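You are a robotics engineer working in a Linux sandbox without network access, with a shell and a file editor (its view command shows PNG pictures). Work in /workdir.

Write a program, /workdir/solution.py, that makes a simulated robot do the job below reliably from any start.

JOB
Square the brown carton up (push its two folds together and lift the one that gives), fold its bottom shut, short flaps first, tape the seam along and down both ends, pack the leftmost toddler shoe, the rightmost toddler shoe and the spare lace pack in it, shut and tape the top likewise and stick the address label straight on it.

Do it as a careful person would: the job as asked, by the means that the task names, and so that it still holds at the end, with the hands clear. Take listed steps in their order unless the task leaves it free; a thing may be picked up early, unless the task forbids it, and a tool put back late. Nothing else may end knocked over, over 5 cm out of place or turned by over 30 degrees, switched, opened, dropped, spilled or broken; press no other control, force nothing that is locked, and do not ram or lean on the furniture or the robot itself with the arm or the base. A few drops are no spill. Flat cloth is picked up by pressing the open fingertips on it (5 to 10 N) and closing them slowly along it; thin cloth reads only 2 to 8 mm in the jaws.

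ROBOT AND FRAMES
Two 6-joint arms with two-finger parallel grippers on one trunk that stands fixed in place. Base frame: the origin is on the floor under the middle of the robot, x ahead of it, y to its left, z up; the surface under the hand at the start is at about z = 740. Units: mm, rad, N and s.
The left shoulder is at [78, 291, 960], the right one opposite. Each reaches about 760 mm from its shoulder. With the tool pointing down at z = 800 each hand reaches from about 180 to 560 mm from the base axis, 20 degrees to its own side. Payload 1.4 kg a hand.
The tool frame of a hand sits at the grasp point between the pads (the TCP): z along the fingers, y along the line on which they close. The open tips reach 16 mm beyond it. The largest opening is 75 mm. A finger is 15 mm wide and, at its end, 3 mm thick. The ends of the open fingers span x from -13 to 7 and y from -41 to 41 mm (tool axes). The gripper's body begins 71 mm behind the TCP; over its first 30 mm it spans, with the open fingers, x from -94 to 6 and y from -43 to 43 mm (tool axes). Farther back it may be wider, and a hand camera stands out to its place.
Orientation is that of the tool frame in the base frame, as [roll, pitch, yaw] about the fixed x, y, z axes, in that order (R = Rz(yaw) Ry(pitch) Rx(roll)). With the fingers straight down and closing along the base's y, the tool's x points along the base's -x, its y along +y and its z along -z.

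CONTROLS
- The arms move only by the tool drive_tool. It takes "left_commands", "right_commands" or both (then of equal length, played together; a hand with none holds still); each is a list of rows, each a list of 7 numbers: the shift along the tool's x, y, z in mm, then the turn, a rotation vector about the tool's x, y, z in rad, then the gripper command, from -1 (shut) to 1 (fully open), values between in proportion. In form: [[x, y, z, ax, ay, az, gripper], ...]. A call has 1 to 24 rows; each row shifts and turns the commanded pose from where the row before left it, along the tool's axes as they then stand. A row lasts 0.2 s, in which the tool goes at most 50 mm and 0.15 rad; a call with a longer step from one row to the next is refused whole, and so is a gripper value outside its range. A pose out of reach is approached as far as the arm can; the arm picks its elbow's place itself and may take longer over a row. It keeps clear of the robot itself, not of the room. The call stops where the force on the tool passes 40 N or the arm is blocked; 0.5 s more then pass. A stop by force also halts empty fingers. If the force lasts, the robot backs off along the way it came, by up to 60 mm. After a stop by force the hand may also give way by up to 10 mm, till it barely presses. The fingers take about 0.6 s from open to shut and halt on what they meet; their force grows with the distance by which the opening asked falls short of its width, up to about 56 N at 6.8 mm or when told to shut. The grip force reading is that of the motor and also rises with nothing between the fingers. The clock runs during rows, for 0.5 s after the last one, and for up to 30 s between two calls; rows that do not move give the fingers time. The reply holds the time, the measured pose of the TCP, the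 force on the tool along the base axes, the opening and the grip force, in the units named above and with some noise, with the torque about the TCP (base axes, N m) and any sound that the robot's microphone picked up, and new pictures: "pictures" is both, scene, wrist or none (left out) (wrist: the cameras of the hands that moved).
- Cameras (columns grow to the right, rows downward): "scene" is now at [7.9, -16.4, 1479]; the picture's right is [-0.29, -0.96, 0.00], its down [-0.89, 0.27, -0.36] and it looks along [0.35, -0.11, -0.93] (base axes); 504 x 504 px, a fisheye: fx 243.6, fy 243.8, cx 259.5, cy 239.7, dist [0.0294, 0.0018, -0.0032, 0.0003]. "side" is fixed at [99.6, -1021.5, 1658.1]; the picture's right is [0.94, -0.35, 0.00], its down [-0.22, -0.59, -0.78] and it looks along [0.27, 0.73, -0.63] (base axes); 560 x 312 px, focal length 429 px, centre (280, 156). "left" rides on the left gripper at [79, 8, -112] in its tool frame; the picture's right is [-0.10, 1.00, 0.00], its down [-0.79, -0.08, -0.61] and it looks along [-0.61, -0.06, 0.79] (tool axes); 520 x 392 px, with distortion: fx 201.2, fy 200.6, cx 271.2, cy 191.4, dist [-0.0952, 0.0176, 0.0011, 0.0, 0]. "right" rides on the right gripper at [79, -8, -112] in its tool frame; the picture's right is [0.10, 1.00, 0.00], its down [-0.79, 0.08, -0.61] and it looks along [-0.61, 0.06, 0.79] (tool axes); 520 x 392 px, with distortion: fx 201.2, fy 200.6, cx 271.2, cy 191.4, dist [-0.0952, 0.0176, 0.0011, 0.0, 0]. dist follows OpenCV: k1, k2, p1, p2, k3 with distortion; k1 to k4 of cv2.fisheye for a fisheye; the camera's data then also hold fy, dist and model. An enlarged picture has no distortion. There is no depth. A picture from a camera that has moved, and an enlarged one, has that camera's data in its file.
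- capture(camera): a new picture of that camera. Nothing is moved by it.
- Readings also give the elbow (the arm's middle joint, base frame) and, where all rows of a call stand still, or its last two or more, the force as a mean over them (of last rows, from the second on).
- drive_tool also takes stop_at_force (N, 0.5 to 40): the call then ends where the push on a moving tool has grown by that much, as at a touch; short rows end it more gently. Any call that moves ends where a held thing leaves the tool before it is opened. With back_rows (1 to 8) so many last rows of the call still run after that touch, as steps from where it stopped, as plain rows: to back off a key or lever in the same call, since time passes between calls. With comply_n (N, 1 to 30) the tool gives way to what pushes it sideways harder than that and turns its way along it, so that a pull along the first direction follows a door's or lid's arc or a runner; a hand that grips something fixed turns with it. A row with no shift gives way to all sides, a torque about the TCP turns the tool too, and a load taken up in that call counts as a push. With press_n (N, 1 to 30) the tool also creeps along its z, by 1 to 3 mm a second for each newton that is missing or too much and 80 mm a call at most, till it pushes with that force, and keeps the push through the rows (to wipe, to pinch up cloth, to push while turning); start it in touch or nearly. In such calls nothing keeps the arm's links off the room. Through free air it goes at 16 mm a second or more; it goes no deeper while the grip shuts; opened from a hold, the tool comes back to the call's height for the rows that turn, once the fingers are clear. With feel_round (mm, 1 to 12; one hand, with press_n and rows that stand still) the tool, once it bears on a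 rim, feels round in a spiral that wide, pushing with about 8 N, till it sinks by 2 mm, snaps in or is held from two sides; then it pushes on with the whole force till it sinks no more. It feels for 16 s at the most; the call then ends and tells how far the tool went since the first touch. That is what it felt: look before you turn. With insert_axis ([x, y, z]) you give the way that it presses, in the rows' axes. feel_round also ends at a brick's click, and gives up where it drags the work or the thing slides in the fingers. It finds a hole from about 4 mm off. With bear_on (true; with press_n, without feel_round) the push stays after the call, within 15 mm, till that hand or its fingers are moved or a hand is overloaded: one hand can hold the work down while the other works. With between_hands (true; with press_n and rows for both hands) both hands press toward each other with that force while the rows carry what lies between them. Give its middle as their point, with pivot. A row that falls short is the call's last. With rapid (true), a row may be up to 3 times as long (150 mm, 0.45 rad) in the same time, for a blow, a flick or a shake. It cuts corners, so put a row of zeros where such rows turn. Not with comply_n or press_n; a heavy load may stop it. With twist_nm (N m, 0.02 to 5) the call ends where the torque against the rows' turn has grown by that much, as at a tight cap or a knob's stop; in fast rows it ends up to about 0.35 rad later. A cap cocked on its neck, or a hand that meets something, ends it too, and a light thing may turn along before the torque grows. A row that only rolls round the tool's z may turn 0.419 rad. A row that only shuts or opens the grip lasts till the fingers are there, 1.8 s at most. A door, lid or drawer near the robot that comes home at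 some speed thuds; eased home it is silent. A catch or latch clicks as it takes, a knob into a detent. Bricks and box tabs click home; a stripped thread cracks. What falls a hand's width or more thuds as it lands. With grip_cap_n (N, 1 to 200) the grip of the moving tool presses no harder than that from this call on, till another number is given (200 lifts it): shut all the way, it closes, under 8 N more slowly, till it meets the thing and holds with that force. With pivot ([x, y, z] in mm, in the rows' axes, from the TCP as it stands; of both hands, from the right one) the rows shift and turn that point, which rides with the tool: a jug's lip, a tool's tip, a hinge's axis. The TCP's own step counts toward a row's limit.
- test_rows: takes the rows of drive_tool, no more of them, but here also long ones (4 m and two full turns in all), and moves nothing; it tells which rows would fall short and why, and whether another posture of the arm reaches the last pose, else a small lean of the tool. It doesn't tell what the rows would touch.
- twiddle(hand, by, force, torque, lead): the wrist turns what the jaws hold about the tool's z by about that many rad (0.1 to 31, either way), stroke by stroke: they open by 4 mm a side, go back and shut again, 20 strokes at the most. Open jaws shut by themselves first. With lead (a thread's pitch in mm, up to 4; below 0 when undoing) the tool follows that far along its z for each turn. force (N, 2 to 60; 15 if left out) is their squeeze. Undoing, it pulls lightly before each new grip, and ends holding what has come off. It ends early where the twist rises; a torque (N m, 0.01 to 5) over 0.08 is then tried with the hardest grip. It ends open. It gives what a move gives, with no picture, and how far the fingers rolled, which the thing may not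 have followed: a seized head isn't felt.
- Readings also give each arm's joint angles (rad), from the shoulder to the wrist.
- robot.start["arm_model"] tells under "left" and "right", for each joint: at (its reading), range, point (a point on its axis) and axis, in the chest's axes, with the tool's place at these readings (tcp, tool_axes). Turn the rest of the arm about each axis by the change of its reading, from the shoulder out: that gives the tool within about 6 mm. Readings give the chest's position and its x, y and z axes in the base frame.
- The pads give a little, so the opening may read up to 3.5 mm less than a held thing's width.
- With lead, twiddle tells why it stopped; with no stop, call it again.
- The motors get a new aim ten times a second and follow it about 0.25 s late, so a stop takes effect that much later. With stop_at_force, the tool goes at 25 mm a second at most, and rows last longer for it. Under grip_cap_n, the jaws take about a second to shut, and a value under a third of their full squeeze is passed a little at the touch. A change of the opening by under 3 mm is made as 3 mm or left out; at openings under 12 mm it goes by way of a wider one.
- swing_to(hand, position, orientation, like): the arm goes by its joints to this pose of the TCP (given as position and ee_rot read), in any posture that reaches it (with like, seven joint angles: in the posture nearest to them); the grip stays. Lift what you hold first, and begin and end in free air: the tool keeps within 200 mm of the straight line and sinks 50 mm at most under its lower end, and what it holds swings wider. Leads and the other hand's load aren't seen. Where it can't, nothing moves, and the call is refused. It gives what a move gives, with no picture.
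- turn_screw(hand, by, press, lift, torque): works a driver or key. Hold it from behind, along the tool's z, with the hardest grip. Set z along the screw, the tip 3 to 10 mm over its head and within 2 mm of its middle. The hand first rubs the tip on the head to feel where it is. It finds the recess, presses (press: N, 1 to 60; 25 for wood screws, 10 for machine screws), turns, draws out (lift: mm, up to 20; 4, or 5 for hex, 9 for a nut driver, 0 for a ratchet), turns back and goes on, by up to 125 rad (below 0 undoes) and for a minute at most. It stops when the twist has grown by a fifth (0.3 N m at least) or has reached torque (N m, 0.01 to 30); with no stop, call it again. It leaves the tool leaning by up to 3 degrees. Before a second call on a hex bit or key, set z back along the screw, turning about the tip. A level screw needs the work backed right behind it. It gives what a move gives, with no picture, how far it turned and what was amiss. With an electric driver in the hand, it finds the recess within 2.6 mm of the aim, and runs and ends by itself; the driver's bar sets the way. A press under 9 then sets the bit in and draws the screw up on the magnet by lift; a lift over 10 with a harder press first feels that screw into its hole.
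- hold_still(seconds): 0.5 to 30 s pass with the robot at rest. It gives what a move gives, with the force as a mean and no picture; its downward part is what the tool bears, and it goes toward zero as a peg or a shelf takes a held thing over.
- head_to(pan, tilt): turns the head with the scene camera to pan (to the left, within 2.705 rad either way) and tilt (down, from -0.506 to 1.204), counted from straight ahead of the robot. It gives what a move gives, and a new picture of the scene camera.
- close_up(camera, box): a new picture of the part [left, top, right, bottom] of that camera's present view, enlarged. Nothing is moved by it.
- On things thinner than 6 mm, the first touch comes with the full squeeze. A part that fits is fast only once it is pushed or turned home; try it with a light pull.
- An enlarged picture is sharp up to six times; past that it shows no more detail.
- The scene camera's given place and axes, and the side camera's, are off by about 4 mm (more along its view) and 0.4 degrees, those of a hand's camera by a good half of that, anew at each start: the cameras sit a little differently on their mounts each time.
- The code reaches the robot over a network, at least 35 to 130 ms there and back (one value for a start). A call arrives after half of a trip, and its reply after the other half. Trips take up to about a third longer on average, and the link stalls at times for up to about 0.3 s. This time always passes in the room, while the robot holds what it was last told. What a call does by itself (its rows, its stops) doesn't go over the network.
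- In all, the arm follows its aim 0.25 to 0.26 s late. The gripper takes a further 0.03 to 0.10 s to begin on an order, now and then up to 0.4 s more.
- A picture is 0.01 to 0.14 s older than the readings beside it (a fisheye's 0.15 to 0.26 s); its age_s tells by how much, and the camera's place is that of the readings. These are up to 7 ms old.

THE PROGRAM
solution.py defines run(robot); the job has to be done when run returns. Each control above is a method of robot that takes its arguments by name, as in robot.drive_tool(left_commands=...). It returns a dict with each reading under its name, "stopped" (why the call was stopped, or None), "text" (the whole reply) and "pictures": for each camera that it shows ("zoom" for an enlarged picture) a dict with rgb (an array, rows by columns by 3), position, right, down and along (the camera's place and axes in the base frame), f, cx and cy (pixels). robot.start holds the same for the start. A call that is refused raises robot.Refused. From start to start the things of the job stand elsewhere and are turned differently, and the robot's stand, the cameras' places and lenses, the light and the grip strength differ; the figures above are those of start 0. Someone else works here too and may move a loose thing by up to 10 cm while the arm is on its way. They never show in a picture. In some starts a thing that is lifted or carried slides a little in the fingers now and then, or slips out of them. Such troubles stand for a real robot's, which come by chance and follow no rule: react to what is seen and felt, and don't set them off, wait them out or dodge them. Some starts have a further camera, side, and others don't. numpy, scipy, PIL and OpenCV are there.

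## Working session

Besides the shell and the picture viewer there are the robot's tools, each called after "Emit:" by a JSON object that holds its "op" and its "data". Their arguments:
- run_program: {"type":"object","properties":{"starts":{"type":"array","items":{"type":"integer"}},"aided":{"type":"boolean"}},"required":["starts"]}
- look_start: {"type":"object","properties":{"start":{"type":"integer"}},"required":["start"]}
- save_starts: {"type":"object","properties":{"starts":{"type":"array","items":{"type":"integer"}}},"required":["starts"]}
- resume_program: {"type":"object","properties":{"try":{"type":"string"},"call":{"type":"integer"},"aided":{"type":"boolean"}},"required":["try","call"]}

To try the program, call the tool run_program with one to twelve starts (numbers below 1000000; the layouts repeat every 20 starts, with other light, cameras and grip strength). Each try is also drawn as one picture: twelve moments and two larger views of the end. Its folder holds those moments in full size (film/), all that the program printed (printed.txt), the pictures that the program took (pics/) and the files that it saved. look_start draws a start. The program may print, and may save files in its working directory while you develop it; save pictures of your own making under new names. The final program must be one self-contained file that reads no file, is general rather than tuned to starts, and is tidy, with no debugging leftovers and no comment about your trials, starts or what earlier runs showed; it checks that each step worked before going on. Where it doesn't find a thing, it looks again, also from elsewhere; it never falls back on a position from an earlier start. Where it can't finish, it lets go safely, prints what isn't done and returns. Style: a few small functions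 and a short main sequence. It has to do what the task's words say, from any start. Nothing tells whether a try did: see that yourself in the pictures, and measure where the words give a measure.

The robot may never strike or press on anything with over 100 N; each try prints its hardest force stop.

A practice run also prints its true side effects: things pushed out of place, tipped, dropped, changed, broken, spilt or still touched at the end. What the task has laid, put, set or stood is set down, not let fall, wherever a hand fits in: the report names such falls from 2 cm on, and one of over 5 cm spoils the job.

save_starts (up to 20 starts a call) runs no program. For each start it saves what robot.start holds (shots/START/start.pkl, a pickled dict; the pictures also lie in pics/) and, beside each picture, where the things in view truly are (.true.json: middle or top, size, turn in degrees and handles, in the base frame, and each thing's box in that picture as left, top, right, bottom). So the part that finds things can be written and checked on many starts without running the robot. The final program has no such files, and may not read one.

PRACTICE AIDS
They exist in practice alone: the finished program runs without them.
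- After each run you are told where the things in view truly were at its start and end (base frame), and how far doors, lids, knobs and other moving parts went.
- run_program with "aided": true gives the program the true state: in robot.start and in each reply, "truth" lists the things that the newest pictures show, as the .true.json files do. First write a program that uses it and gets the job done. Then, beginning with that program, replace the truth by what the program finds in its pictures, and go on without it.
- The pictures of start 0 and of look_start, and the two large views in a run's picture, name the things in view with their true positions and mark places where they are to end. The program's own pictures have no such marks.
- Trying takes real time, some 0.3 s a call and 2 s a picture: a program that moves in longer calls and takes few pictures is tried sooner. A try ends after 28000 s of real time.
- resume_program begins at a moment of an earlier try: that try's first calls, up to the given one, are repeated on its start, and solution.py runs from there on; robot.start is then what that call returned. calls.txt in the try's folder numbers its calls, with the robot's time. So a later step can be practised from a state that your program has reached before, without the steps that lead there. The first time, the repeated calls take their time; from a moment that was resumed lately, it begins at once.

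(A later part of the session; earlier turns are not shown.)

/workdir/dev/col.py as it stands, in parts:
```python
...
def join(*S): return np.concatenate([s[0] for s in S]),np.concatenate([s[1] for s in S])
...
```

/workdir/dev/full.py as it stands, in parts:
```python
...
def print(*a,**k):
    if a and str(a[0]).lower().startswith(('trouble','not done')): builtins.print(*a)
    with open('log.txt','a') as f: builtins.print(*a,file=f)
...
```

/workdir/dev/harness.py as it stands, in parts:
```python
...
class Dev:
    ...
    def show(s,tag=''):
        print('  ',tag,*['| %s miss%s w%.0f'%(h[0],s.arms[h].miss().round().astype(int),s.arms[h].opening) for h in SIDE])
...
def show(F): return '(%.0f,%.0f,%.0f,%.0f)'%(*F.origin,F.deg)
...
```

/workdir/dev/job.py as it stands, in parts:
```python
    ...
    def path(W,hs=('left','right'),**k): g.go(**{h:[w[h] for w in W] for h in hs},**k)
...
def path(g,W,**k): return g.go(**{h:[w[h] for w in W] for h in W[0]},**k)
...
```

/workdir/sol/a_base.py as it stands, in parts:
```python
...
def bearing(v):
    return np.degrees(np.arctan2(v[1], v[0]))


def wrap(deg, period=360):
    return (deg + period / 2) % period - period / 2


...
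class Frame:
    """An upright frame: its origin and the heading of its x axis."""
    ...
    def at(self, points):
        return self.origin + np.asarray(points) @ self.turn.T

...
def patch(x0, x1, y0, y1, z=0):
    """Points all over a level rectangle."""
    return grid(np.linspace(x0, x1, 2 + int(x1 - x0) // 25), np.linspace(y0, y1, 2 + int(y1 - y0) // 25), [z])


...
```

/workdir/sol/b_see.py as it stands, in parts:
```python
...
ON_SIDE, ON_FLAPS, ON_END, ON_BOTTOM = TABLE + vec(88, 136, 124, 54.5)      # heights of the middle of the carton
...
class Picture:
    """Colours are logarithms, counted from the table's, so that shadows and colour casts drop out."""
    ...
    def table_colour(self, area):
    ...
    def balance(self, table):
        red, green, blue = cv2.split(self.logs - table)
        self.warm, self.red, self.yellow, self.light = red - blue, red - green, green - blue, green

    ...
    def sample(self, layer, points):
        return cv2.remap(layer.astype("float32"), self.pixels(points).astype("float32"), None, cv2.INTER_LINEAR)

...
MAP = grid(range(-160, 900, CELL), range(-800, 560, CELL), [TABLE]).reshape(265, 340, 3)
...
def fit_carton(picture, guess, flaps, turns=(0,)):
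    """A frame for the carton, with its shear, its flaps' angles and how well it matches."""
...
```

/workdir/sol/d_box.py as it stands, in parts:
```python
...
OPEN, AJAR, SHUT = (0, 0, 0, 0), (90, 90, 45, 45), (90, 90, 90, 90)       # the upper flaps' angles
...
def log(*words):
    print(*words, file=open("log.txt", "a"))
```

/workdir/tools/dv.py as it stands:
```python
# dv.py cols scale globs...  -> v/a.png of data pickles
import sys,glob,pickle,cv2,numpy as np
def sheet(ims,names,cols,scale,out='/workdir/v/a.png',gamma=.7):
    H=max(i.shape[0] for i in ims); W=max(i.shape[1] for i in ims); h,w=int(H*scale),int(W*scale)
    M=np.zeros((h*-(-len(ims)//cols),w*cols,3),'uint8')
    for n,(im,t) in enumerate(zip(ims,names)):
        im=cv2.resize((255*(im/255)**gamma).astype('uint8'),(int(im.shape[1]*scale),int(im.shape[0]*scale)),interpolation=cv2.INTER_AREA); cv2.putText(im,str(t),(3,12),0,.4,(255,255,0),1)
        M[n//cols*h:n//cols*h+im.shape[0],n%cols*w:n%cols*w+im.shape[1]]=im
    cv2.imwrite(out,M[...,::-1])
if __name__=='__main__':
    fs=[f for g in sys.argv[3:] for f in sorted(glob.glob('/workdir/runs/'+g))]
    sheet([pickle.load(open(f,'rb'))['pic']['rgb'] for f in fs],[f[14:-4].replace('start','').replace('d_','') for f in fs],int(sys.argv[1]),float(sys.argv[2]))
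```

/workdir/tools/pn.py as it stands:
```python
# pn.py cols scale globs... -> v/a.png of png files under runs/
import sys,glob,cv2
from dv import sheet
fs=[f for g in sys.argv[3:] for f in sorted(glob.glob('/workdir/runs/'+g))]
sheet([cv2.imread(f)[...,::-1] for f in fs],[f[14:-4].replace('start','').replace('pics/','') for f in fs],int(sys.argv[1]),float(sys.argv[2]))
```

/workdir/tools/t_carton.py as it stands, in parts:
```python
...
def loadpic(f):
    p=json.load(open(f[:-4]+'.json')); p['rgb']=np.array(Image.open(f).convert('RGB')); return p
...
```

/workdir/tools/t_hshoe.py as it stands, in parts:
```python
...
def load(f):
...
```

View /workdir/v/a.png

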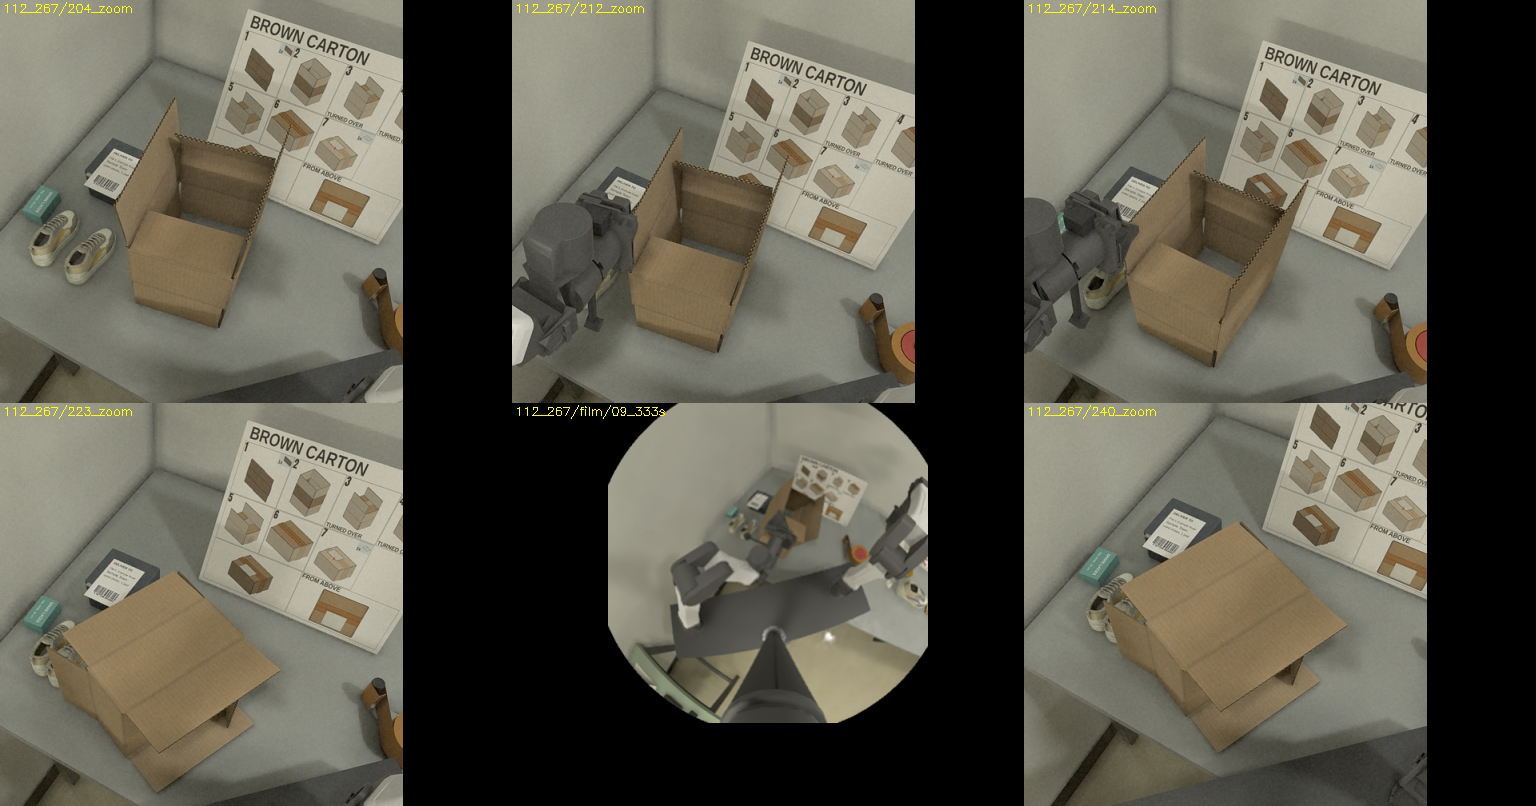

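```bash
cd /workdir && cat sol/b_see.py
```

```text
# ---------------------------------------------------------------- shapes
# A shape is a list of convex parts, each given by its points.

ON_SIDE, ON_FLAPS, ON_END, ON_BOTTOM = TABLE + vec(88, 136, 124, 54.5)      # heights of the middle of the carton
TOP = 54.5


def block(x0, x1, y0, y1, z0, z1):
    return grid([x0, x1], [y0, y1], [z0, z1])


def drum(x, y, radius, *heights):
    return np.array([vec(x, y, z) + radius * heading(deg) for z in heights for deg in range(0, 360, 20)])


def on_flap(side, deg, out, along=0, off=0):
    """A point on an upper flap that is folded in by deg, and the flap's outward normal."""
    short = abs(side[0])
    hinge = side * (120 if short else 85) + Z * (46.6 if short else 51)
    normal = side * cos(deg) + Z * sin(deg)
    return hinge + (Z * cos(deg) - side * sin(deg)) * out + vec(-side[1], side[0], 0) * along + normal * off, normal


def carton_shape(height, shear, flaps):
    """The walls, and the left, right, back and front flaps. The x axis runs along the seam, toward the right hand."""
    parts = []
    for side, deg in zip((-X, X, Y, -Y), flaps):
        along = vec(122 * side[1], 87 * side[0], 0)
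        hinge, tip = on_flap(side, 0, 0, 0, 3.5)[0], on_flap(side, deg, 86, 0, 3)[0]
        foot = hinge * [1, 1, 0] - Z * (TOP if height in (ON_END, ON_BOTTOM) else hinge[2] + 86)
        parts += [hinge + grid([-1, 0, 1], [0, 0.5, 1]) @ [along, end - hinge] for end in (foot, tip)]
    parts = np.array(parts) @ np.array([X, heading(90 - shear), Z])
    return parts @ spin(X, -90 * (height == ON_SIDE)) @ spin(Y, 90 * (height == ON_END))


# ---------------------------------------------------------------- pictures

MOUNTING = vec(4, 4, 8, 0.007, 0.007, 0.007)       # about how far off a camera sits, in mm and rad


def above(values, limit, blur):
    """1 well above a limit, -1 well below it."""
    return np.clip((values - limit) / blur, -1, 1)


class Picture:
    """Colours are logarithms, counted from the table's, so that shadows and colour casts drop out."""

    def __init__(self, data):
        self.told = vec(*data["position"]), Rotation.from_matrix(np.c_[data["right"], data["down"], data["along"]])
        self.focus, self.centre = vec(data["f"], data.get("fy", data["f"])), vec(data["cx"], data["cy"]) - 0.5
        self.fisheye, self.dist = data.get("model") == "fisheye", data.get("dist", np.zeros(4))
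        self.logs = 100 * np.log(cv2.GaussianBlur(data["rgb"].astype("float32"), (0, 0), 1) + 1.5)
        self.hidden = np.zeros(self.logs.shape[:2], bool)
        self.remount(np.zeros(6))

    def remount(self, error):
        eye, turn = self.told
        self.eye, self.axes = eye + turn.apply(error[:3]), (turn * Rotation.from_rotvec(error[3:])).as_matrix()

    def ride(self, hand, q, flaws, error):
        """Move a hand's camera from where the joint readings q put it to where it is on an arm with flaws."""
        (read, axes), (tcp, turn) = forward(hand, q)[:2], forward(hand, q, flaws)[:2]
        self.remount(error)
        self.eye, self.axes = tcp + turn @ axes.T @ (self.eye - read), turn @ axes.T @ self.axes

    def hits(self, sights, heights):
        """Where rays, given in the camera's axes, come down to these heights."""
        rays = sights @ self.axes.T
        return self.eye + rays * (heights - self.eye[2]) / rays[:, 2:]

    def table_colour(self, area):
        logs = self.sample(self.logs, area).reshape(-1, 3)
        logs = logs[logs[:, 1] > np.percentile(logs[logs[:, 1] > 0, 1], 80) - 70]
        warm = logs[:, 0] - logs[:, 2]
        level = np.percentile(warm, 25)
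        for _ in range(5):
            level = warm[abs(warm - level) < 4].mean()
        return logs[abs(warm - level) < 4].mean(0)

    def balance(self, table):
        red, green, blue = cv2.split(self.logs - table)
        self.warm, self.red, self.yellow, self.light = red - blue, red - green, green - blue, green

    def pixels(self, points):
        seen = (points - self.eye) @ self.axes
        off = np.linalg.norm(seen[..., :2], axis=-1, keepdims=True) + 1e-9
        r = np.arctan2(off, seen[..., 2:])
        r = r if self.fisheye else np.tan(r.clip(0, 1.3))
        return seen[..., :2] / off * r * (1 + self.dist[0] * r**2 + self.dist[1] * r**4) * self.focus + self.centre

    def sample(self, layer, points):
        return cv2.remap(layer.astype("float32"), self.pixels(points).astype("float32"), None, cv2.INTER_LINEAR)

    def cover(self, shape):
        mask = np.zeros(self.hidden.shape, "uint8")
        for part in shape:
            cv2.fillConvexPoly(mask, cv2.convexHull((self.pixels(part) * 16).astype("int32")), 1, shift=4)
        return mask

    def judge(self, looks):
        """How much each pixel speaks for a thing; what the robot may hide doesn't speak against it."""
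        evidence = looks(self)
        return np.where(self.hidden, evidence.clip(0), evidence).astype("float32")

    def fit(self, looks, shape, start, steps, trust=0, besides=()):
        """Vary a shape's numbers till it covers what looks like the thing; tell them, and how well it does.
        A step away from the start has to gain more than `trust` pixels. What lies in `besides` doesn't count."""
        evidence, free = self.judge(looks) * (1 - cv2.dilate(self.cover(besides), np.ones((7, 7)))), np.zeros(len(start))

        def loss(free):
            return trust * free @ free - np.vdot(evidence, self.cover(shape(*start + free * steps)))
        for size in (1, -0.5, 0.2):
            simplex = np.r_[[free], free + size * np.eye(len(free))]
            free = minimize(loss, free, method="Nelder-Mead", options={"initial_simplex": simplex, "xatol": 0.03, "fatol": 50}).x
        mask = self.cover(shape(*start + free * steps))
        inside, rim = evidence[mask > 0], evidence[cv2.dilate(mask, np.ones((21, 21))) > mask]
        return start + free * steps, inside.clip(0).sum() / (abs(inside).sum() + rim.clip(0).sum() + 0.1 * mask.sum() + 1)


def like_carton(p):
    return np.minimum.reduce([above(p.warm, 32, 8), above(p.red, 13, 4), -above(p.warm, 92, 10).clip(0) + 1])


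def like_shoe(p):
    """The lace pack may hide a part of it."""
    busy = cv2.blur(np.minimum(abs(cv2.Laplacian(p.light, -1, ksize=3)), 20), (15, 15))
    shoe = np.minimum.reduce([above(p.warm, 6, 3), -above(cv2.blur(p.warm, (15, 15)), 36, 6), above(busy, 5, 1)])
    return np.maximum(shoe, cv2.dilate(like_pack(p), np.ones((9, 9))).clip(None, 0))


def like_pack(p):
    return np.minimum(-above(p.red, -22, 6), above(p.yellow, -15, 5))


def like_label(p):
    return np.minimum(above(p.light - cv2.erode(p.light, np.ones((61, 61))), 110, 20), -above(abs(p.warm - 8), 16, 4))


def like_bright(p):
    blank = cv2.morphologyEx(p.light, cv2.MORPH_CLOSE, np.ones((7, 7)))
    return above(blank - cv2.GaussianBlur(blank, (0, 0), 8), 0, 20)


def like_paper(p):
    return np.minimum(-above(p.warm, 32, 8), above(cv2.morphologyEx(p.light, cv2.MORPH_CLOSE, np.ones((9, 9))), -10, 15))


def like_red(p):
    return above(p.red - p.yellow, 35, 15)


def like_tape(p):
    return np.minimum(above(p.yellow, 47, 8), above(p.red, 30, 6))


# A thing's frame is on the table under its middle, with x along it.
Kind = namedtuple("Kind", "name looks shape period")
FOLD = 205                                   # from the flat carton's middle to either fold
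FLAT = Kind("flat carton", like_carton, [block(-FOLD, FOLD, -136, 136, 2, 11)], 180)
SHOE = Kind("shoe", like_shoe, [np.r_[drum(-50, 0, 21, 3, 20), drum(22, 0, 27, 3, 20), drum(52, 0, 19, 8, 25),
                                      drum(-55, 0, 13, 56), drum(-5, 0, 12, 60)]], 180)
PACK = Kind("lace pack", like_pack, [block(-37.5, 37.5, -22.5, 22.5, 0, 28)], 180)
SHEET = block(-57, 57, -38, 38, 0, 0)
LABEL = Kind("label", like_label, [SHEET + 75 * Z], 180)
STUCK = Kind("stuck label", like_paper, [SHEET + 2 * TOP * Z], 180)
GUN = Kind("tape gun", like_red, [drum(35, 10, 37, 56), block(-153, -25, -28.5, -6.5, 14, 44)], 360)
FEEDER = block(-33, 87, -59, 59, 0, 75)
WHOLE_GUN = [drum(35, 10, 53, -25, 25), GUN.shape[1] - 29 * Z, block(80, 153, -60, -42, -25, 25)]

CELL = 4
MAP = grid(range(-160, 900, CELL), range(-800, 560, CELL), [TABLE]).reshape(265, 340, 3)


def cells(points):
    return ((points - MAP[0, 0])[..., 1::-1] / CELL).round().astype("int32")


def search(picture, kind, allowed):
    """The place on the table where a thing stands out best from what is round it."""
    height = np.concatenate(kind.shape)[:, 2].mean()
    plan, found = picture.sample(picture.judge(kind.looks), MAP + Z * height), []
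    half = int(abs(np.concatenate(kind.shape)[:, :2]).max() * 1.2) // CELL + 6
    for deg in range(0, kind.period, 10):
        mask = np.zeros((2 * half + 1,) * 2, "float32")
        for part in kind.shape:
            cv2.fillConvexPoly(mask, cv2.convexHull(cells(part @ spin(Z, -deg) + MAP[half, half])), 1)
        rim = cv2.dilate(mask, np.ones((9, 9))) - cv2.dilate(mask, np.ones((3, 3)))
        score = cv2.filter2D(plan, -1, mask / mask.sum() - 0.6 * rim / rim.sum()) - 9 * ~allowed
        found.append((score.max(), *MAP.reshape(-1, 3)[score.argmax(), :2], deg))
    return max(found)


def around(point, within):
    return np.linalg.norm((MAP - point)[..., :2], axis=2) < within


def placed(kind, *things):
    return [thing.at(part) for thing in things for part in kind.shape]


def locate(picture, kind, allowed, count):
    """The frames of up to so many things of a kind."""
    rough, found = {}, []
    for _ in range(count):
        score, x, y, deg = search(picture, kind, allowed)
        usual = -100 if kind is FLAT else bearing(vec(x, y, 0) - SHOULDER["left"])
        thing = Frame(x, y, TABLE, usual + wrap(deg - usual, kind.period))
        rough[thing], allowed = score, allowed & (np.linalg.norm(thing.local(MAP)[..., :2] / [110, 45], axis=2) > 1)
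    for thing, score in list(rough.items()):
        del rough[thing]
        fits = [picture.fit(kind.looks, lambda x, y, deg: placed(kind, Frame(x, y, TABLE, deg)), vec(*thing.origin[:2], thing.deg + turn),
                            vec(10, 10, 6), besides=placed(kind, *rough, *found)) for turn in ((-20, 0, 20) if kind is SHOE else [0])]
        (x, y, deg), match = max(fits, key=lambda fit: fit[1])
        thing = Frame(x, y, TABLE, deg)
        shown = min(np.average(picture.judge(kind.looks) > 0, weights=picture.cover([p]) + 1e-9) for p in placed(kind, thing))
        seen(kind.name, picture, thing, score, match * (shown > 0.33))
        if score * match > 0.38 and shown > 0.33:
            found.append(thing)
    return found


def fit_carton(picture, guess, flaps, turns=(0,)):
    """A frame for the carton, with its shear, its flaps' angles and how well it matches."""
    height = guess.origin[2]

    def shape(x, y, deg, shear=0, *angles):
        return Frame(x, y, height, deg).at(carton_shape(height, shear, angles or flaps))
    rough = [picture.fit(like_carton, shape, vec(*guess.origin[:2], guess.deg + turn), vec(30, 30, 12)) for turn in turns]
    start = vec(*max(rough, key=lambda fit: fit[1])[0], 0, *flaps)
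    fit, match = picture.fit(like_carton, shape, start, vec(6, 6, 3, 5, 12, 12, 12, 12), trust=25)
    box = Frame(*fit[:2], height, wrap(fit[2] + 60, 180) - 60)
    box.shear, box.flaps, box.match = fit[3], fit[4:], match
    seen("carton", picture, box, 1, match)
    return box


def mounting_error(picture):
    """How the head's camera truly sits, from the edges of the plate that the arms stand on."""
    front, side, top = PLATE_CORNER
    points = np.r_[grid([-75, front], range(-410, 411, 20), [top]), grid(range(-65, 156, 6), [-side, side], [top])]
    points = points[picture.sample(picture.hidden, points[None])[0] == 0]
    outward, offsets = np.where(abs(points[:, 1:2]) == side, Y, X), np.arange(-22, 22, 0.5)
    profiles = picture.sample(np.exp(picture.logs / 100), points[:, None] + outward[:, None] * offsets[:, None])
    contrast = np.linalg.norm(cv2.GaussianBlur(np.gradient(profiles, axis=1), (21, 1), 4), axis=2)
    sights = (points + outward * offsets[contrast.argmax(1), None] - picture.eye) @ picture.axes

    def misfit(error):
        picture.remount(error * MOUNTING)
        return np.r_[((picture.hits(sights, top) - points) * outward).sum(1), 1.5 * error]
    return least_squares(misfit, np.zeros(6), loss="soft_l1").x * MOUNTING


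def table_corner(picture, things, about):
    """The frame of the table's near left corner, with x along the wall. Wall and floor are a little redder than it."""
    plain = cv2.erode(np.uint8((abs(picture.red - 4) < 9) & (picture.light > -100)), np.ones((7, 7)))
    redness, step = np.where(plain, picture.red + 20, np.nan), np.repeat([[-1.0, 0, 1]], [5, 3, 5], axis=1)
    level = np.nanmedian(picture.sample(redness, MAP)[np.any([around(thing, 110) for thing in things], axis=0)])
    offsets, found = grid(range(-400, 400, 4), range(-400, 400, 4), [0]).reshape(200, 200, 3), []
    for deg in about + np.arange(-36, 37):
        middle = Frame(500, 150, TABLE, deg)
        plan = middle.at(offsets)
        red = picture.sample(redness, plan)
        red = np.where((red > 14) & (plan[..., 0] > 200), (red - level).clip(-1, 3), np.nan)
        wall, front = (np.nan_to_num(correlate(red, kernel)) for kernel in (step, -step.T))
        top = np.nan_to_num(1 - red) * (np.linalg.norm(offsets, axis=2) < 400)
        score = (wall - 3 + 0.4 * top.cumsum(1))[::-1].cumsum(0)[::-1] + front.cumsum(1)
        for thing in middle.local(things):
            score[(offsets[..., 0] > thing[0] - 25) | (offsets[..., 1] < thing[1] + 25)] = -np.inf
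        found.append((score.max(), *plan.reshape(-1, 3)[score.argmax()], deg))
    return Frame(*max(found)[1:])


def flat_edges(picture, flat, within):
    """Points of the flat carton's rim, their outward ways, and the rays in which a picture shows them."""
    rim = np.r_[grid([-FOLD, FOLD], range(-120, 121, 15), [10]), grid(range(-190, 191, 20), [-136, 136], [11])]
    points, outward = flat.at(rim), np.trunc(rim / [FOLD, 136, 99]) @ flat.turn.T
    points[((picture.eye - points) * outward).sum(1) > 0, 2] = TABLE + 3
    offsets, step = np.arange(-within, within), np.repeat([[1, -1]], 9, axis=1) / 18
    profiles = picture.sample(picture.judge(like_carton) * ~picture.hidden, points[:, None] + outward[:, None] * offsets[:, None])
    contrast = cv2.filter2D(profiles, -1, step)
    sights = (points + outward * (offsets[contrast.argmax(1), None] - 0.5) - picture.eye) @ picture.axes
    return [values[contrast.max(1) > 0.75] for values in (points, outward, sights)]


def arm_flaws(hand, flat, views):
    """An arm's flaws and its camera's mounting error, from (picture, readings) of the flat carton,
    and the part of its rim that fits them."""
    likely, free = vec(1, 1, 0.7, 3, 3, 3, 10, 10, 10, 2.5, 2.5, *MOUNTING * 0.55), np.zeros(17)

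    def misfit(free):
        gaps = []
        for (picture, q), (points, outward, sights) in zip(views, edges):
            picture.ride(hand, q, *np.split(free * likely, [11]))
            gaps += [*((picture.hits(sights, points[:, 2:]) - points) * outward).sum(1)]
        return np.r_[np.arcsinh(np.array(gaps) / 1.5), 2 * free]
    for within in (75, 35, 20):
        edges = [flat_edges(picture, flat, within) for picture, _ in views]
        free = least_squares(misfit, free, ftol=1e-4).x
    return *np.split(free * likely, [11]), np.mean(abs(misfit(free)) < 1.7)


class Eyes:
    def __init__(self, arms):
        self.arms = arms
        self.turn_head(0)
        self.table = self.head.table_colour(MAP[105:205, 90:240])
        self.errors = {"scene": mounting_error(self.head), "left": np.zeros(6), "right": np.zeros(6)}
        self.turn_head(-0.25)
        self.tables = {hand: [] for hand in SIDE}
        self.corner = self.leaflet = self.clear = self.box = self.flaps = None
        self.places = {}        # where the things of each kind were last seen
        self.failures = 0       # of the present step

    def turn_head(self, pan):
        self.head = Picture(self.arms.call("head_to", pan=pan, tilt=1.15)["pictures"]["scene"])
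        self.head.hidden = self.head.cover(self.robot_shape()[1:]) > 0

    def robot_shape(self):
        parts, girth = [block(-75, 170, -435, 435, 810, 860)], drum(0, 0, 50, -35, 35)
        for arm in (self.arms.left, self.arms.right):
            joints = forward(arm.hand, arm.angles, arm.flaws)[2]
            chain = [joints[0] - 70 * Z, *joints[1:5], arm.place(-25 * Z), arm.place(HAND_CORNERS[0]), joints[4]]
            parts += [np.r_[one + girth, other + girth] for one, other in zip(chain, chain[1:])]
        return parts

    def look(self, point, half):
        u, v = self.head.pixels(point).clip(half, len(self.head.logs) - half).astype(int).tolist()
        reply = self.arms.call("close_up", camera="scene", box=[u - half, v - half, u + half, v + half])
        picture = Picture(reply["pictures"]["zoom"])
        picture.remount(self.errors["scene"])
        picture.balance(self.table)
        picture.hidden = picture.cover(self.robot_shape()) > 0
        return picture

    def find(self, kind, near, within, count=1, picture=None):
        """Things of a kind, but for those that are packed. With no picture given, the head looks."""
        allowed = around(near, within)
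        if self.box and kind.name in GRASPS:
            allowed &= (abs(self.box.local(MAP)[..., :2]) > [135, 100]).any(2) & (self.corner.local(MAP)[..., 0] > 0)
        return locate(picture or self.look(near, int(min(45 + within / 5, 125))), kind, allowed, count)

    def peek(self, hand, near):
        picture = Picture(self.arms.call("capture", camera=hand)["pictures"][hand])
        picture.ride(hand, self.arms[hand].angles, self.arms[hand].flaws, self.errors[hand])
        self.tables[hand].append(picture.table_colour(near * [1, 1, 0] + patch(-150, 300, -300, 300, TABLE)[None]))
        picture.balance(np.median(self.tables[hand], axis=0))
        picture.hidden = picture.light < -90
        return picture

    def carton_from(self, hand):
        """The carton's frame as a hand that is close to it sees it."""
        box, picture = self.box, self.peek(hand, self.box.origin)
        shape = carton_shape(box.origin[2], box.shear, box.flaps)
        by, match = picture.fit(like_carton, lambda *by: box.moved(*by).at(shape), NIL, vec(6, 6, 6), trust=25)
        seen("near", picture, by, 1, match)
        if match < 0.66 or np.linalg.norm(by) > 35:
            raise Trouble("the carton isn't where it was")
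        return box.moved(*by)

    def thing_from(self, hand, kind):
        """The frame of the leftmost thing of a kind as a hand that is close to it sees it, or None.
        A shoe is seen end on, so the head's view tells better how it is turned."""
        def looks(p):
            return cv2.morphologyEx(np.float32(kind.looks(p) * ~p.hidden), cv2.MORPH_CLOSE, np.ones((13, 13)))
        thing, *others = self.places[kind.name]
        picture, place = self.peek(hand, thing.origin), vec(*thing.origin, thing.deg)
        for _ in range(2):
            place[2] = TABLE
            place, match = picture.fit(looks, lambda *at: placed(kind, Frame(*at)), place, vec(10, 10, 3.5, 4 * (kind is not SHOE)),
                                       trust=12, besides=placed(kind, *others))
        place[2] = TABLE + np.clip((place[2] - TABLE) / 2, 0, 8 * (hand == "left"))
        seen(kind.name, picture, Frame(*place), 1, match)
        return Frame(*place) if match > 0.5 else None

    def label_from(self, hand, label):
        """The frame of the label on its feeder as a hand that is close to it sees it."""
        picture, place = self.peek(hand, label.origin), vec(*label.origin, label.deg)
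        picture.hidden[:] = False
        for _ in range(3):
            place, match = picture.fit(like_bright, lambda *at: [Frame(*at).at(SHEET)], place, vec(8, 8, 8, 2), trust=10)
        print("   label from", label.local(place[:3]).round(), round(place[3] - label.deg, 1), round(match, 2))
        if match < 0.55 or label.apart(Frame(*place)) > 45:
            raise Trouble("the label isn't where it was")
        return Frame(*place)

    def label_in(self, hold):
        """How far to the side of the fingertips the label's middle line is, and how it is turned in them."""
        arm, picture = self.arms[hold.hand], self.look(self.box.origin + TOP * Z, 60)
        top = picture.cover([self.box.at(block(-116, 116, -81, 81, TOP, TOP))])

        def shape(x, y, deg, droop):
            turn = arm.turn @ fingers_on_label(hold).T @ spin(Z, deg) @ spin(Y, droop)
            return [arm.place() + (SHEET + [x, y, 0]) @ turn.T]
        meant = vec(-PINCH, hold.skew / 6, 0, 12)
        fit, match = picture.fit(lambda p: like_paper(p) * top, shape, meant, vec(8, 8, 4, 4), trust=10)
        seen("held", picture, (fit, hold, self.box), 1, match)
        if match < 0.3 and arm.opening < PAPER:
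            raise Trouble("the label isn't in the hand")
        return (fit if match > 0.6 else meant)[1:3]

    def survey(self):
        """Find where the table ends and where the leaflet stands."""
        things = np.array([thing.origin for kind in (SHOE, PACK, LABEL) for thing in self.places[kind.name]])
        self.corner = table_corner(self.look(vec(480, 100, TABLE), 115), things, self.places[FLAT.name][0].deg + 90)
        print("   corner", *self.corner.origin.round(), round(self.corner.deg))
        WALLS[:] = [self.corner]
        picture = self.look(vec(580, -330, TABLE), 120)
        paper = (abs(picture.warm - 13) < 9) & (picture.light > 0) & ~picture.hidden
        self.leaflet = cv2.blur(picture.sample(paper, MAP), (9, 9)) > 0.42
        self.chart()

    def chart(self):
        """Map how far each place of the table is from the leaflet and the things."""
        taken = self.leaflet.astype("uint8")
        for kind, shape in ((SHOE, SHOE.shape), (PACK, PACK.shape), (LABEL, [FEEDER]), (GUN, WHOLE_GUN)):
            for part in (thing.at(part) for thing in self.places[kind.name] for part in shape):
                cv2.fillConvexPoly(taken, cv2.convexHull(cells(part)), 1)
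        self.clear = CELL * (cv2.distanceTransform(1 - taken, cv2.DIST_L2, 5) - cv2.distanceTransform(taken, cv2.DIST_L2, 5))

    def room(self, points):
        columns, rows = cells(points).T
        return self.clear[rows, columns].min()

    def support(self, points):
        """How far points are from the table's front edge."""
        return self.corner.local(points)[..., 0].min()

    def carton(self, flaps=None, least_match=0.66):
        """The squared carton's frame."""
        self.flaps = flaps or self.flaps
        for half, turns in ((95, [0]), (130, [-35, 0, 35])):
            box = fit_carton(self.look(self.box.origin + 30 * Z, half), self.box, self.flaps, turns)
            if box.match > least_match:
                self.box = box
                return box
        raise Trouble("the carton isn't as it should be")

    def roller(self):
        """Where the roller of the gun in the right hand is."""
        arm = self.arms.right

        def place(points, along, across, deg):
            return arm.tcp + (in_hand(points + vec(along, 0, across)) @ spin(Y, deg)) @ arm.turn.T
        picture = self.look(arm.place(in_hand(NIL)), 80)
        picture.hidden &= picture.warm < 12
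        slip, match = picture.fit(lambda p: np.maximum(like_red(p), like_tape(p)), lambda *e: [place(p, *e) for p in WHOLE_GUN],
                                  NIL, vec(6, 6, 3), trust=40)
        seen("roller", picture, place(ROLLER, *slip), 1, match)
        if match < 0.45:
            raise Trouble("the tape gun isn't in the hand as it should be")
        return place(ROLLER, *slip)

    def tape_on(self, points):
        """The part of these points of the carton that has tape on it."""
        picture = self.look(self.box.at(points).mean(0), 65)
        on, *beside = (picture.sample(picture.warm, self.box.at(points + y * Y)[None]) for y in (0, -50, 50))
        tape = on > np.mean(beside, axis=0) + 8
        print("   tape", "".join(".#"[int(t)] for t in tape[0, ::2]) if 0 < tape.mean() < 1 else tape.mean())
        return tape.mean()


def seen(*what):
    pass
```

```bash
cd /workdir && python tools/pn.py 4 .7 '112_start267/pics/1[2-9]*_zoom.png' '112_start267/film/08*' '112_start267/film/09*' '112_start267/pics/204_zoom.png'; sed -n 120,179p runs/112_start267/calls.txt | awk '{printf "%s:%s%s ", $1,$2,substr($4,1,1)}'
```

```text
120:227.7d 121:229.0d 122:230.0d 123:230.7d 124:232.3d 125:233.4d 126:234.4d 127:235.2d 128:236.6d 129:237.8d 130:238.5d 131:239.5d 132:241.0d 133:242.4d 134:243.8d 135:245.1d 136:246.3d 137:248.8d 138:253.2d 139:254.8d 140:256.5d 141:256.6c 142:258.8d 143:261.0d 144:261.9d 145:263.3d 146:265.4d 147:266.5d 148:267.4d 149:268.8d 150:270.7d 151:272.4d 152:273.8d 153:274.8d 154:275.6d 155:276.4d 156:277.7d 157:279.9d 158:281.0d 159:283.8d 160:285.8d 161:287.7d 162:289.1d 163:291.4d 164:293.2d 165:294.5d 166:295.8d 167:297.4d 168:300.4d 169:305.1d 170:309.9d 171:310.0c 172:313.6d 173:314.8d 174:315.5d 175:316.4d 176:318.6d 177:320.1d 178:320.2c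 179:322.2d 
```

View /workdir/v/a.png

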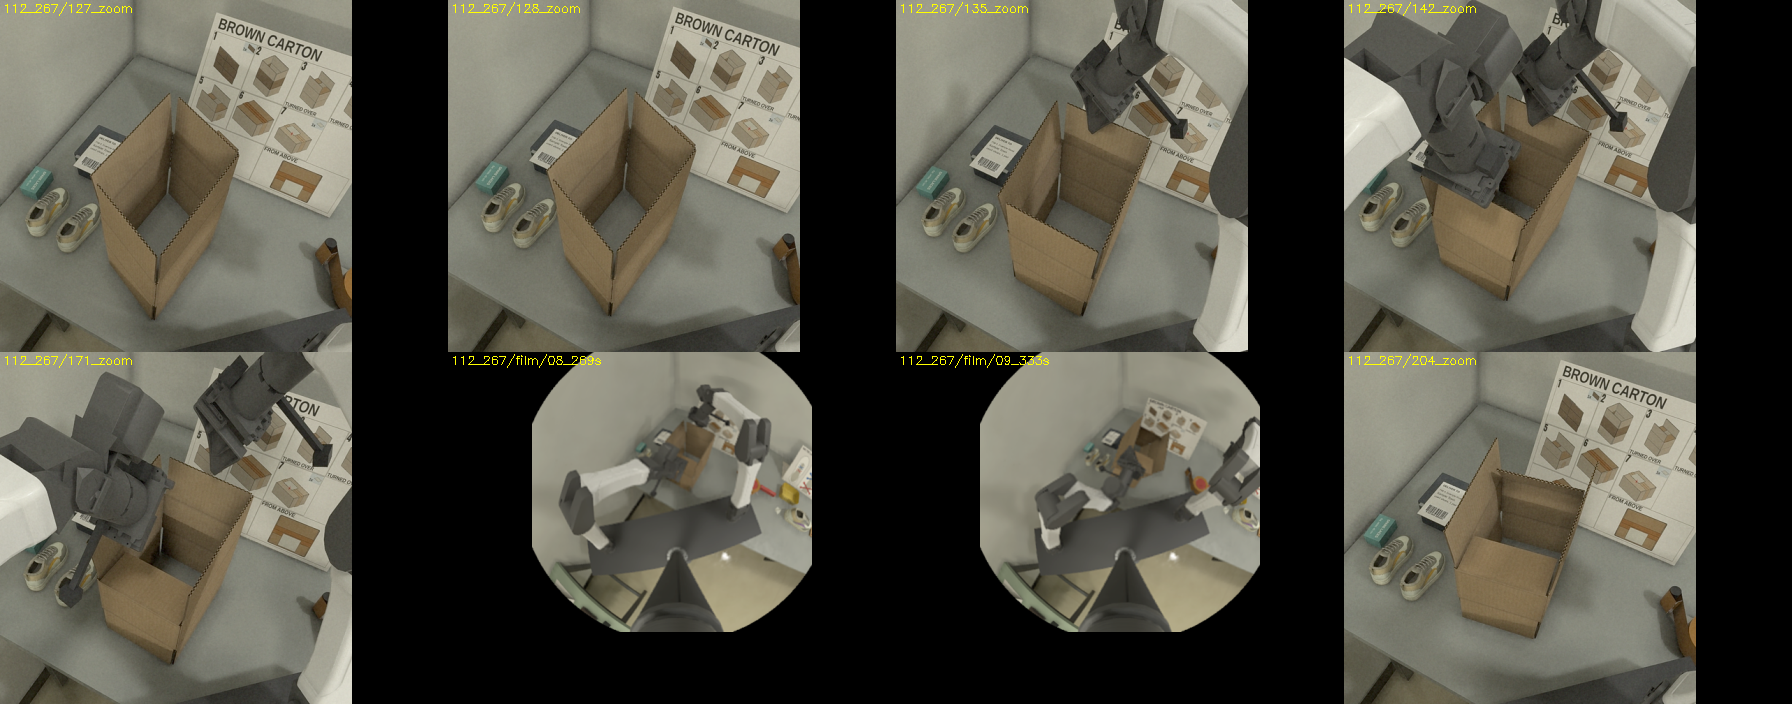

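```bash
cd /workdir && sed -n 1,25p tools/t_carton.py; cat > /tmp/a.py <<'E'
import sys; sys.path.insert(0,'/workdir/dev')
from harness import *
from t_carton import loadpic
R='/workdir/runs/112_start267/pics/'
head=Picture(loadpic(R+'001_scene.png')); table=head.table_colour(MAP[105:205, 90:240])
for n,fl in((135,OPEN),(142,OPEN),(171,(90,0,0,0)),(204,(90,70,0,0)),(212,(90,70,0,0)),(214,(90,70,0,0))):
    p=Picture(loadpic(R+'%03d_zoom.png'%n)); p.balance(table); p.hidden=p.warm<12 if n in(135,142,171) and 0 else p.hidden
    if n in(135,142,171,212,214): p.hidden=(p.light<-25)&(p.warm<15)|(p.light>45)
    b=fit_carton(p,Frame(430,-180,ON_FLAPS,-48),fl); print(n,show(b),round(b.shear),b.flaps.round(),round(b.match,2))
E
python /tmp/a.py; grep -h -A45 "== 5fold" runs/110_start226/log.txt | cut -c1-170 | head -48
```

```text
import sys,time; sys.path[:0]=['/workdir/dev','/workdir/tools']
from harness import *
from dv import sheet
from PIL import Image
def loadpic(f):
    p=json.load(open(f[:-4]+'.json')); p['rgb']=np.array(Image.open(f).convert('RGB')); return p
class FA:
    def __init__(s,run):
        s.left,s.right=[types.SimpleNamespace(hand=h) for h in SIDE]; s.set(pickle.load(open(sorted(glob.glob(run+'/d_*'))[0],'rb')))
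        s.pic=loadpic([f for f in sorted(glob.glob(run+'/pics/*_scene.png')) if '/000' not in f][0])
    def set(s,d):
        s.pic=d['pic']
        for a in(s.left,s.right): a.tcp,a.turn,_=d['arms'][a.hand]; a.place=lambda at=TIP,a=a:a.tcp+a.turn@at; a.flaws=FLAWLESS; a.angles=inverse(a.hand,a.tcp,a.turn)
    def __getitem__(s,h): return getattr(s,h)
    def call(s,n,**k): return dict(pictures={c:s.pic for c in('scene','zoom','left','right')})
def draw(rgb,p,shape):
    im=rgb.copy()
    for part in shape: cv2.polylines(im,[cv2.convexHull(p.pixels(part).round().astype('int32'))],True,(0,255,0))
    return im
last={}
S.seen=lambda n,p,F,s,m:last.update(p=p,F=F,s=s,m=m)
if __name__=='__main__':
  ims=[];N=[]
  for run in sorted(glob.glob('/workdir/runs/'+sys.argv[1])):
    fs=sorted(glob.glob(run+'/d_*box*'))
135 (409,-198,876,-39) 10 [ 1.  0. -9.  2.] 0.88
142 (428,-191,876,-47) 1 [23.  3. -7.  6.] 0.84
171 (417,-187,876,-45) 4 [97. -1. -7.  2.] 0.85
204 (454,-209,876,-36) -1 [98. 76. -8. -0.] 0.86
212 (455,-206,876,-36) 0 [90. 70. -1. -1.] 0.85
214 (430,-188,876,-47) -1 [98. 70. -2. -0.] 0.87
== 5fold_left_flap: call 155 t290
   box (386,-235,876,-54) th89 bb-10 lb90
# fold 0 ('l', array([ 2., -0.,  1.]), array([ 0.2,  0.1, -0. ])) ('r', array([-5., -1.,  0.]), array([-0.5, -0.2,  0.3]))
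# fold 16 ('l', array([-1., -3., -0.]), array([ 5.2, -0.1, -0. ])) ('r', array([5., 3., 2.]), array([-4.5, -0. , -0.7]))
# fold 35 ('l', array([1., 0., 1.]), array([ 4.3, -0.3, -0. ])) ('r', array([-4., -0., -2.]), array([-4.4,  0.1, -2.6]))
# fold 55 ('l', array([1., 2., 0.]), array([ 3.9, -0.3, -0.1])) ('r', array([-7.,  0., -1.]), array([-4.2,  0.3, -3.9]))
# fold 75 ('l', array([1., 2., 1.]), array([ 3.3, -0.2, -0. ])) ('r', array([-8., -0.,  1.]), array([-3.7,  0.4, -4.5]))
# fold 90 ('l', array([1., 2., 1.]), array([ 3.1, -0. ,  0. ])) ('r', array([ 0., -1.,  2.]), array([-2.4,  0. , -3.9]))
# fold 96 ('l', array([ 0., -2.,  1.]), array([2.5, 0.1, 0.1])) ('r', array([-1.,  0., -3.]), array([-1.9,  0.4, -5.1]))
    > (384,-236,877,-53) th89 bb-10 lb90 rb100
# fold 65 ('l', array([ 8., -3., 21.]), array([ 0.6, -0.2, -0.8])) ('r', array([12.,  6.,  9.]), array([-0.8,  0.2, -2.1]))
# fold 90 ('l', array([12.,  0.,  9.]), array([-0.1, -0.2, -1.4])) ('r', array([1., 6., 0.]), array([ 1.3,  0.9, -3.1]))
# fold 108 ('l', array([7., 1., 3.]), array([-0.7, -0.1, -1.6])) ('r', array([-9., -3., -0.]), array([ 2. ,  0.9, -2.9]))
# fold 126 ('l', array([7., 0., 1.]), array([-1.3, -0. , -1.5])) ('r', array([-13.,  -7.,  -4.]), array([ 2.2,  0.6, -3.2]))
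# fold 144 ('l', array([ 4.,  0., -3.]), array([-1.8, -0. , -1.3])) ('r', array([-9., -6., -4.]), array([ 2.7,  0.3, -2.9]))
# fold 158 ('l', array([ 0., -1., -5.]), array([-2.3, -0.1, -1.2])) ('r', array([-5., -5., -8.]), array([ 3.3,  0.2, -3.9]))
    > (385,-238,876,-50) th88 bb-10 lb162 rb159
== 6fold_right_flap: call 183 t339
   box (378,-236,876,-52) th88 bb-10 lb102 rb102
   box (386,-232,877,-52) th88 lb100 rb100
   box (388,-236,877,-54) th88 lb98 rb98
    > (386,-245,886,-55) th88 bb81 lb96 rb92
# roll [ -1.1   5.8 -13. ] 2.8
== 7roll_flap: call 201 t375
   box (389,-243,876,-55) th91 bb45 lb96 rb92
   box (390,-243,876,-55) th91 bb45 lb96 rb92 q1.00/0.78
    > (398,-244,884,-54) th91 bb45 fb82 lb96 rb92
# roll [ -2.   -0.1 -10.3] 2.8
== 8roll_flap: call 215 t407
   box (398,-244,876,-54) th88 bb45 fb46 lb96 rb92
   r tape gun err [-11.   5.  -1.]  q1.00/0.57
Trouble: the tape gun isn't where it was
    > (398,-244,876,-54) th88 fb46 rb92
   z tape gun err [112. -21. -65.]  q0.29/0.00
   z tape gun err [107. -18. -58.]  q0.29/0.00
   r tape gun err [-8.  1.  0.] 
   r tape gun err [-11.   5.  -2.] 
   table at -5
   box (396,-241,876,-54) th90 fb46
   near [5. 1. 4.] 0.88
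   box (398,-244,876,-54) th88 bb90 fb89 lb96 rb92
#   165 95 92 > 159 -2 95 F 0.2 1.2 -0.6  
#   165 20 92 > 164 0 26 F 0.1 2.1 -1.8  
   roller off -12 err 6 m0.68
#   163 0 92 > 161 5 7 F 0.3 0.6 -1.3  
#   146 0 92 > 133 0 -1 F -0.7 -0.5 -0.5  
```

```bash
cd /workdir && ls runs/112_start267; ls -d runs/1[01]* | tr '\n' ' '; cat > tools/t_short.py <<'E'
import sys; sys.path[:0]=['/workdir/dev','/workdir/tools']
from harness import *
from t_carton import loadpic
rows=[]
for run in sorted(glob.glob('/workdir/runs/10[5-9]_*')+glob.glob('/workdir/runs/110_*')):
    hs=[f for f in sorted(glob.glob(run+'/pics/*_scene.png')) if '/000' not in f]
    if not hs: continue
    table=Picture(loadpic(hs[0])).table_colour(MAP[105:205, 90:240]); out=[]
    marks={int(l.split()[1][:2].rstrip('abcdefghijklmnopqrstuvwxyz')):int(l.split()[3]) for l in open(run+'/log.txt') if l.startswith('==')} if os.path.exists(run+'/log.txt') else {}
    for f in sorted(glob.glob(run+'/d_*_box.pkl')):
        n=int(f.split('d_')[-1].split('_')[0])
        st=[k for k in(4,5,6,14,15,16) if marks.get(k)==n-1]
        if not st: continue
        d=pickle.load(open(f,'rb'))
        if 'c' not in d: continue
        p=Picture(d['pic']); p.balance(table); F=Frame(*d['c'],wrap(bearing(d['a'])+60,180)-60)
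        v=[np.median(p.sample(p.light,F.at(patch(*x,-50,10,50))[None])) for x in((-105,-55),(55,105))]
        e='b' if st[0]<10 else 't'
        out.append('%d: %s/%s %.0f/%.0f'%(st[0],*['%.0f'%d['now'].get(k+e,np.nan) for k in 'lr'],*v))
    print(run[-12:],' | '.join(out))
E
python tools/t_short.py
```

```text
calls.txt
film
film.png
pics
printed.txt
solution.py
runs/100_start109 runs/100_start113 runs/100_start140 runs/100_start146 runs/101_start142 runs/101_start149 runs/101_start150 runs/101_start152 runs/101_start153 runs/101_start166 runs/102_start13 runs/103_start169 runs/103_start172 runs/103_start173 runs/103_start174 runs/103_start176 runs/103_start177 runs/104_start181 runs/104_start183 runs/104_start184 runs/104_start185 runs/104_start187 runs/104_start189 runs/104_start191 runs/104_start193 runs/104_start194 runs/104_start195 runs/104_start198 runs/104_start199 runs/105_start200 runs/105_start201 runs/105_start202 runs/105_start204 runs/105_start206 runs/105_start209 runs/105_start210 runs/105_start211 runs/105_start212 runs/105_start213 runs/105_start214 runs/105_start216 runs/106_start214 runs/107_start214 runs/108_start214 runs/109_start213 runs/110_start222 runs/110_start224 runs/110_start226 runs/110_start229 runs/110_start231 runs/110_start232 runs/110_start233 runs/110_start234 runs/111_start244 runs/111_start252 runs/111_start253 runs/111_start254 runs/112_start260 runs/112_start261 runs/112_start267 runs/112_start268 105_start200 4: 0/0 -34/-63 | 5: 105/-1 -26/-48 | 6: 102/102 -17/-11 | 14: -1/1 -66/-62 | 15: -2/90 -14/-54 | 16: nan/nan -13/-59
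105_start201 4: 0/-0 10/-17 | 5: 90/-0 28/-12 | 6: 100/100 25/24 | 14: -1/1 6/-11 | 15: -1/92 29/-11 | 16: 50/nan 31/-26
105_start202 4: 0/-0 -22/-57 | 5: 92/-0 -4/-47 | 6: 95/92 -4/-6 | 14: -1/-0 -28/-54 | 15: 0/95 -7/-43 | 16: 49/94 -5/-58
105_start204 4: 0/-0 30/0 | 5: 101/-2 33/26 | 6: 94/92 43/38
105_start206 4: -0/-1 -12/-42 | 5: 22/-1 5/-38 | 6: 101/101 3/2 | 14: -1/-1 -26/-43 | 15: 0/94 6/-40 | 16: 52/nan 5/-53
105_start209 4: 0/-0 -37/-66 | 5: 88/-1 -24/-71 | 6: 95/92 -21/-25
105_start210 4: 0/nan -36/-65 | 5: 93/0 -23/-58 | 6: 104/nan -29/-21 | 14: nan/1 -47/-62 | 15: -1/93 -23/-63 | 16: nan/93 -17/-88
105_start211 4: 0/-0 -25/-46 | 5: 90/0 -10/-49 | 6: 94/91 -7/-12
105_start212 4: 0/-0 -26/-52 | 5: 99/-1 -25/-48 | 6: 99/99 -12/-7
105_start213 
105_start214 4: 0/nan -62/-94 | 5: 103/-1 -37/-88 | 6: 103/nan -34/-0
105_start216 4: 0/nan -28/-40 | 5: 89/-1 -1/-40 | 6: 94/nan -0/1 | 14: nan/1 -64/-44 | 15: 1/94 -12/-46 | 16: nan/94 -1/-49
110_start222 4: 0/-0 -39/-75 | 5: 92/-0 -20/-62 | 6: 102/102 -24/-23 | 14: -1/0 -47/-73 | 15: 1/95 -22/-61 | 16: 50/95 -22/-74
110_start224 4: 0/-0 -23/-51 | 5: 70/-2 3/-54 | 6: 94/92 -7/-7
110_start226 4: 0/-0 -54/-81 | 5: 90/-1 -27/-77 | 6: 102/102 -32/-26 | 14: -1/1 -58/-85 | 15: -0/91 -25/-83 | 16: 51/nan -23/-69
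110_start229 4: 0/-0 -60/-92 | 5: 101/-1 -52/-99 | 6: 102/103 -45/-46 | 14: -1/-1 -65/-106 | 15: -1/87 -42/-104 | 16: 48/nan -33/-153
110_start231 4: 0/-0 -35/-59 | 5: 99/-1 -22/-42 | 6: 94/93 -15/-17 | 14: -1/1 -46/-58 | 15: -0/94 -26/-50 | 16: 48/nan -14/-94
110_start232 4: 0/-0 -48/-66 | 5: 102/-1 -49/-50 | 6: 100/101 -25/-19 | 14: -1/-1 -50/-64 | 15: -2/95 -52/-55 | 16: nan/nan -23/-80
110_start233 
110_start234 4: 0/nan -10/-30 | 5: 90/-1 29/-20 | 6: 95/nan 28/23 | 14: nan/1 -5/-18 | 15: -1/91 28/-22 | 16: nan/91 28/-80
```

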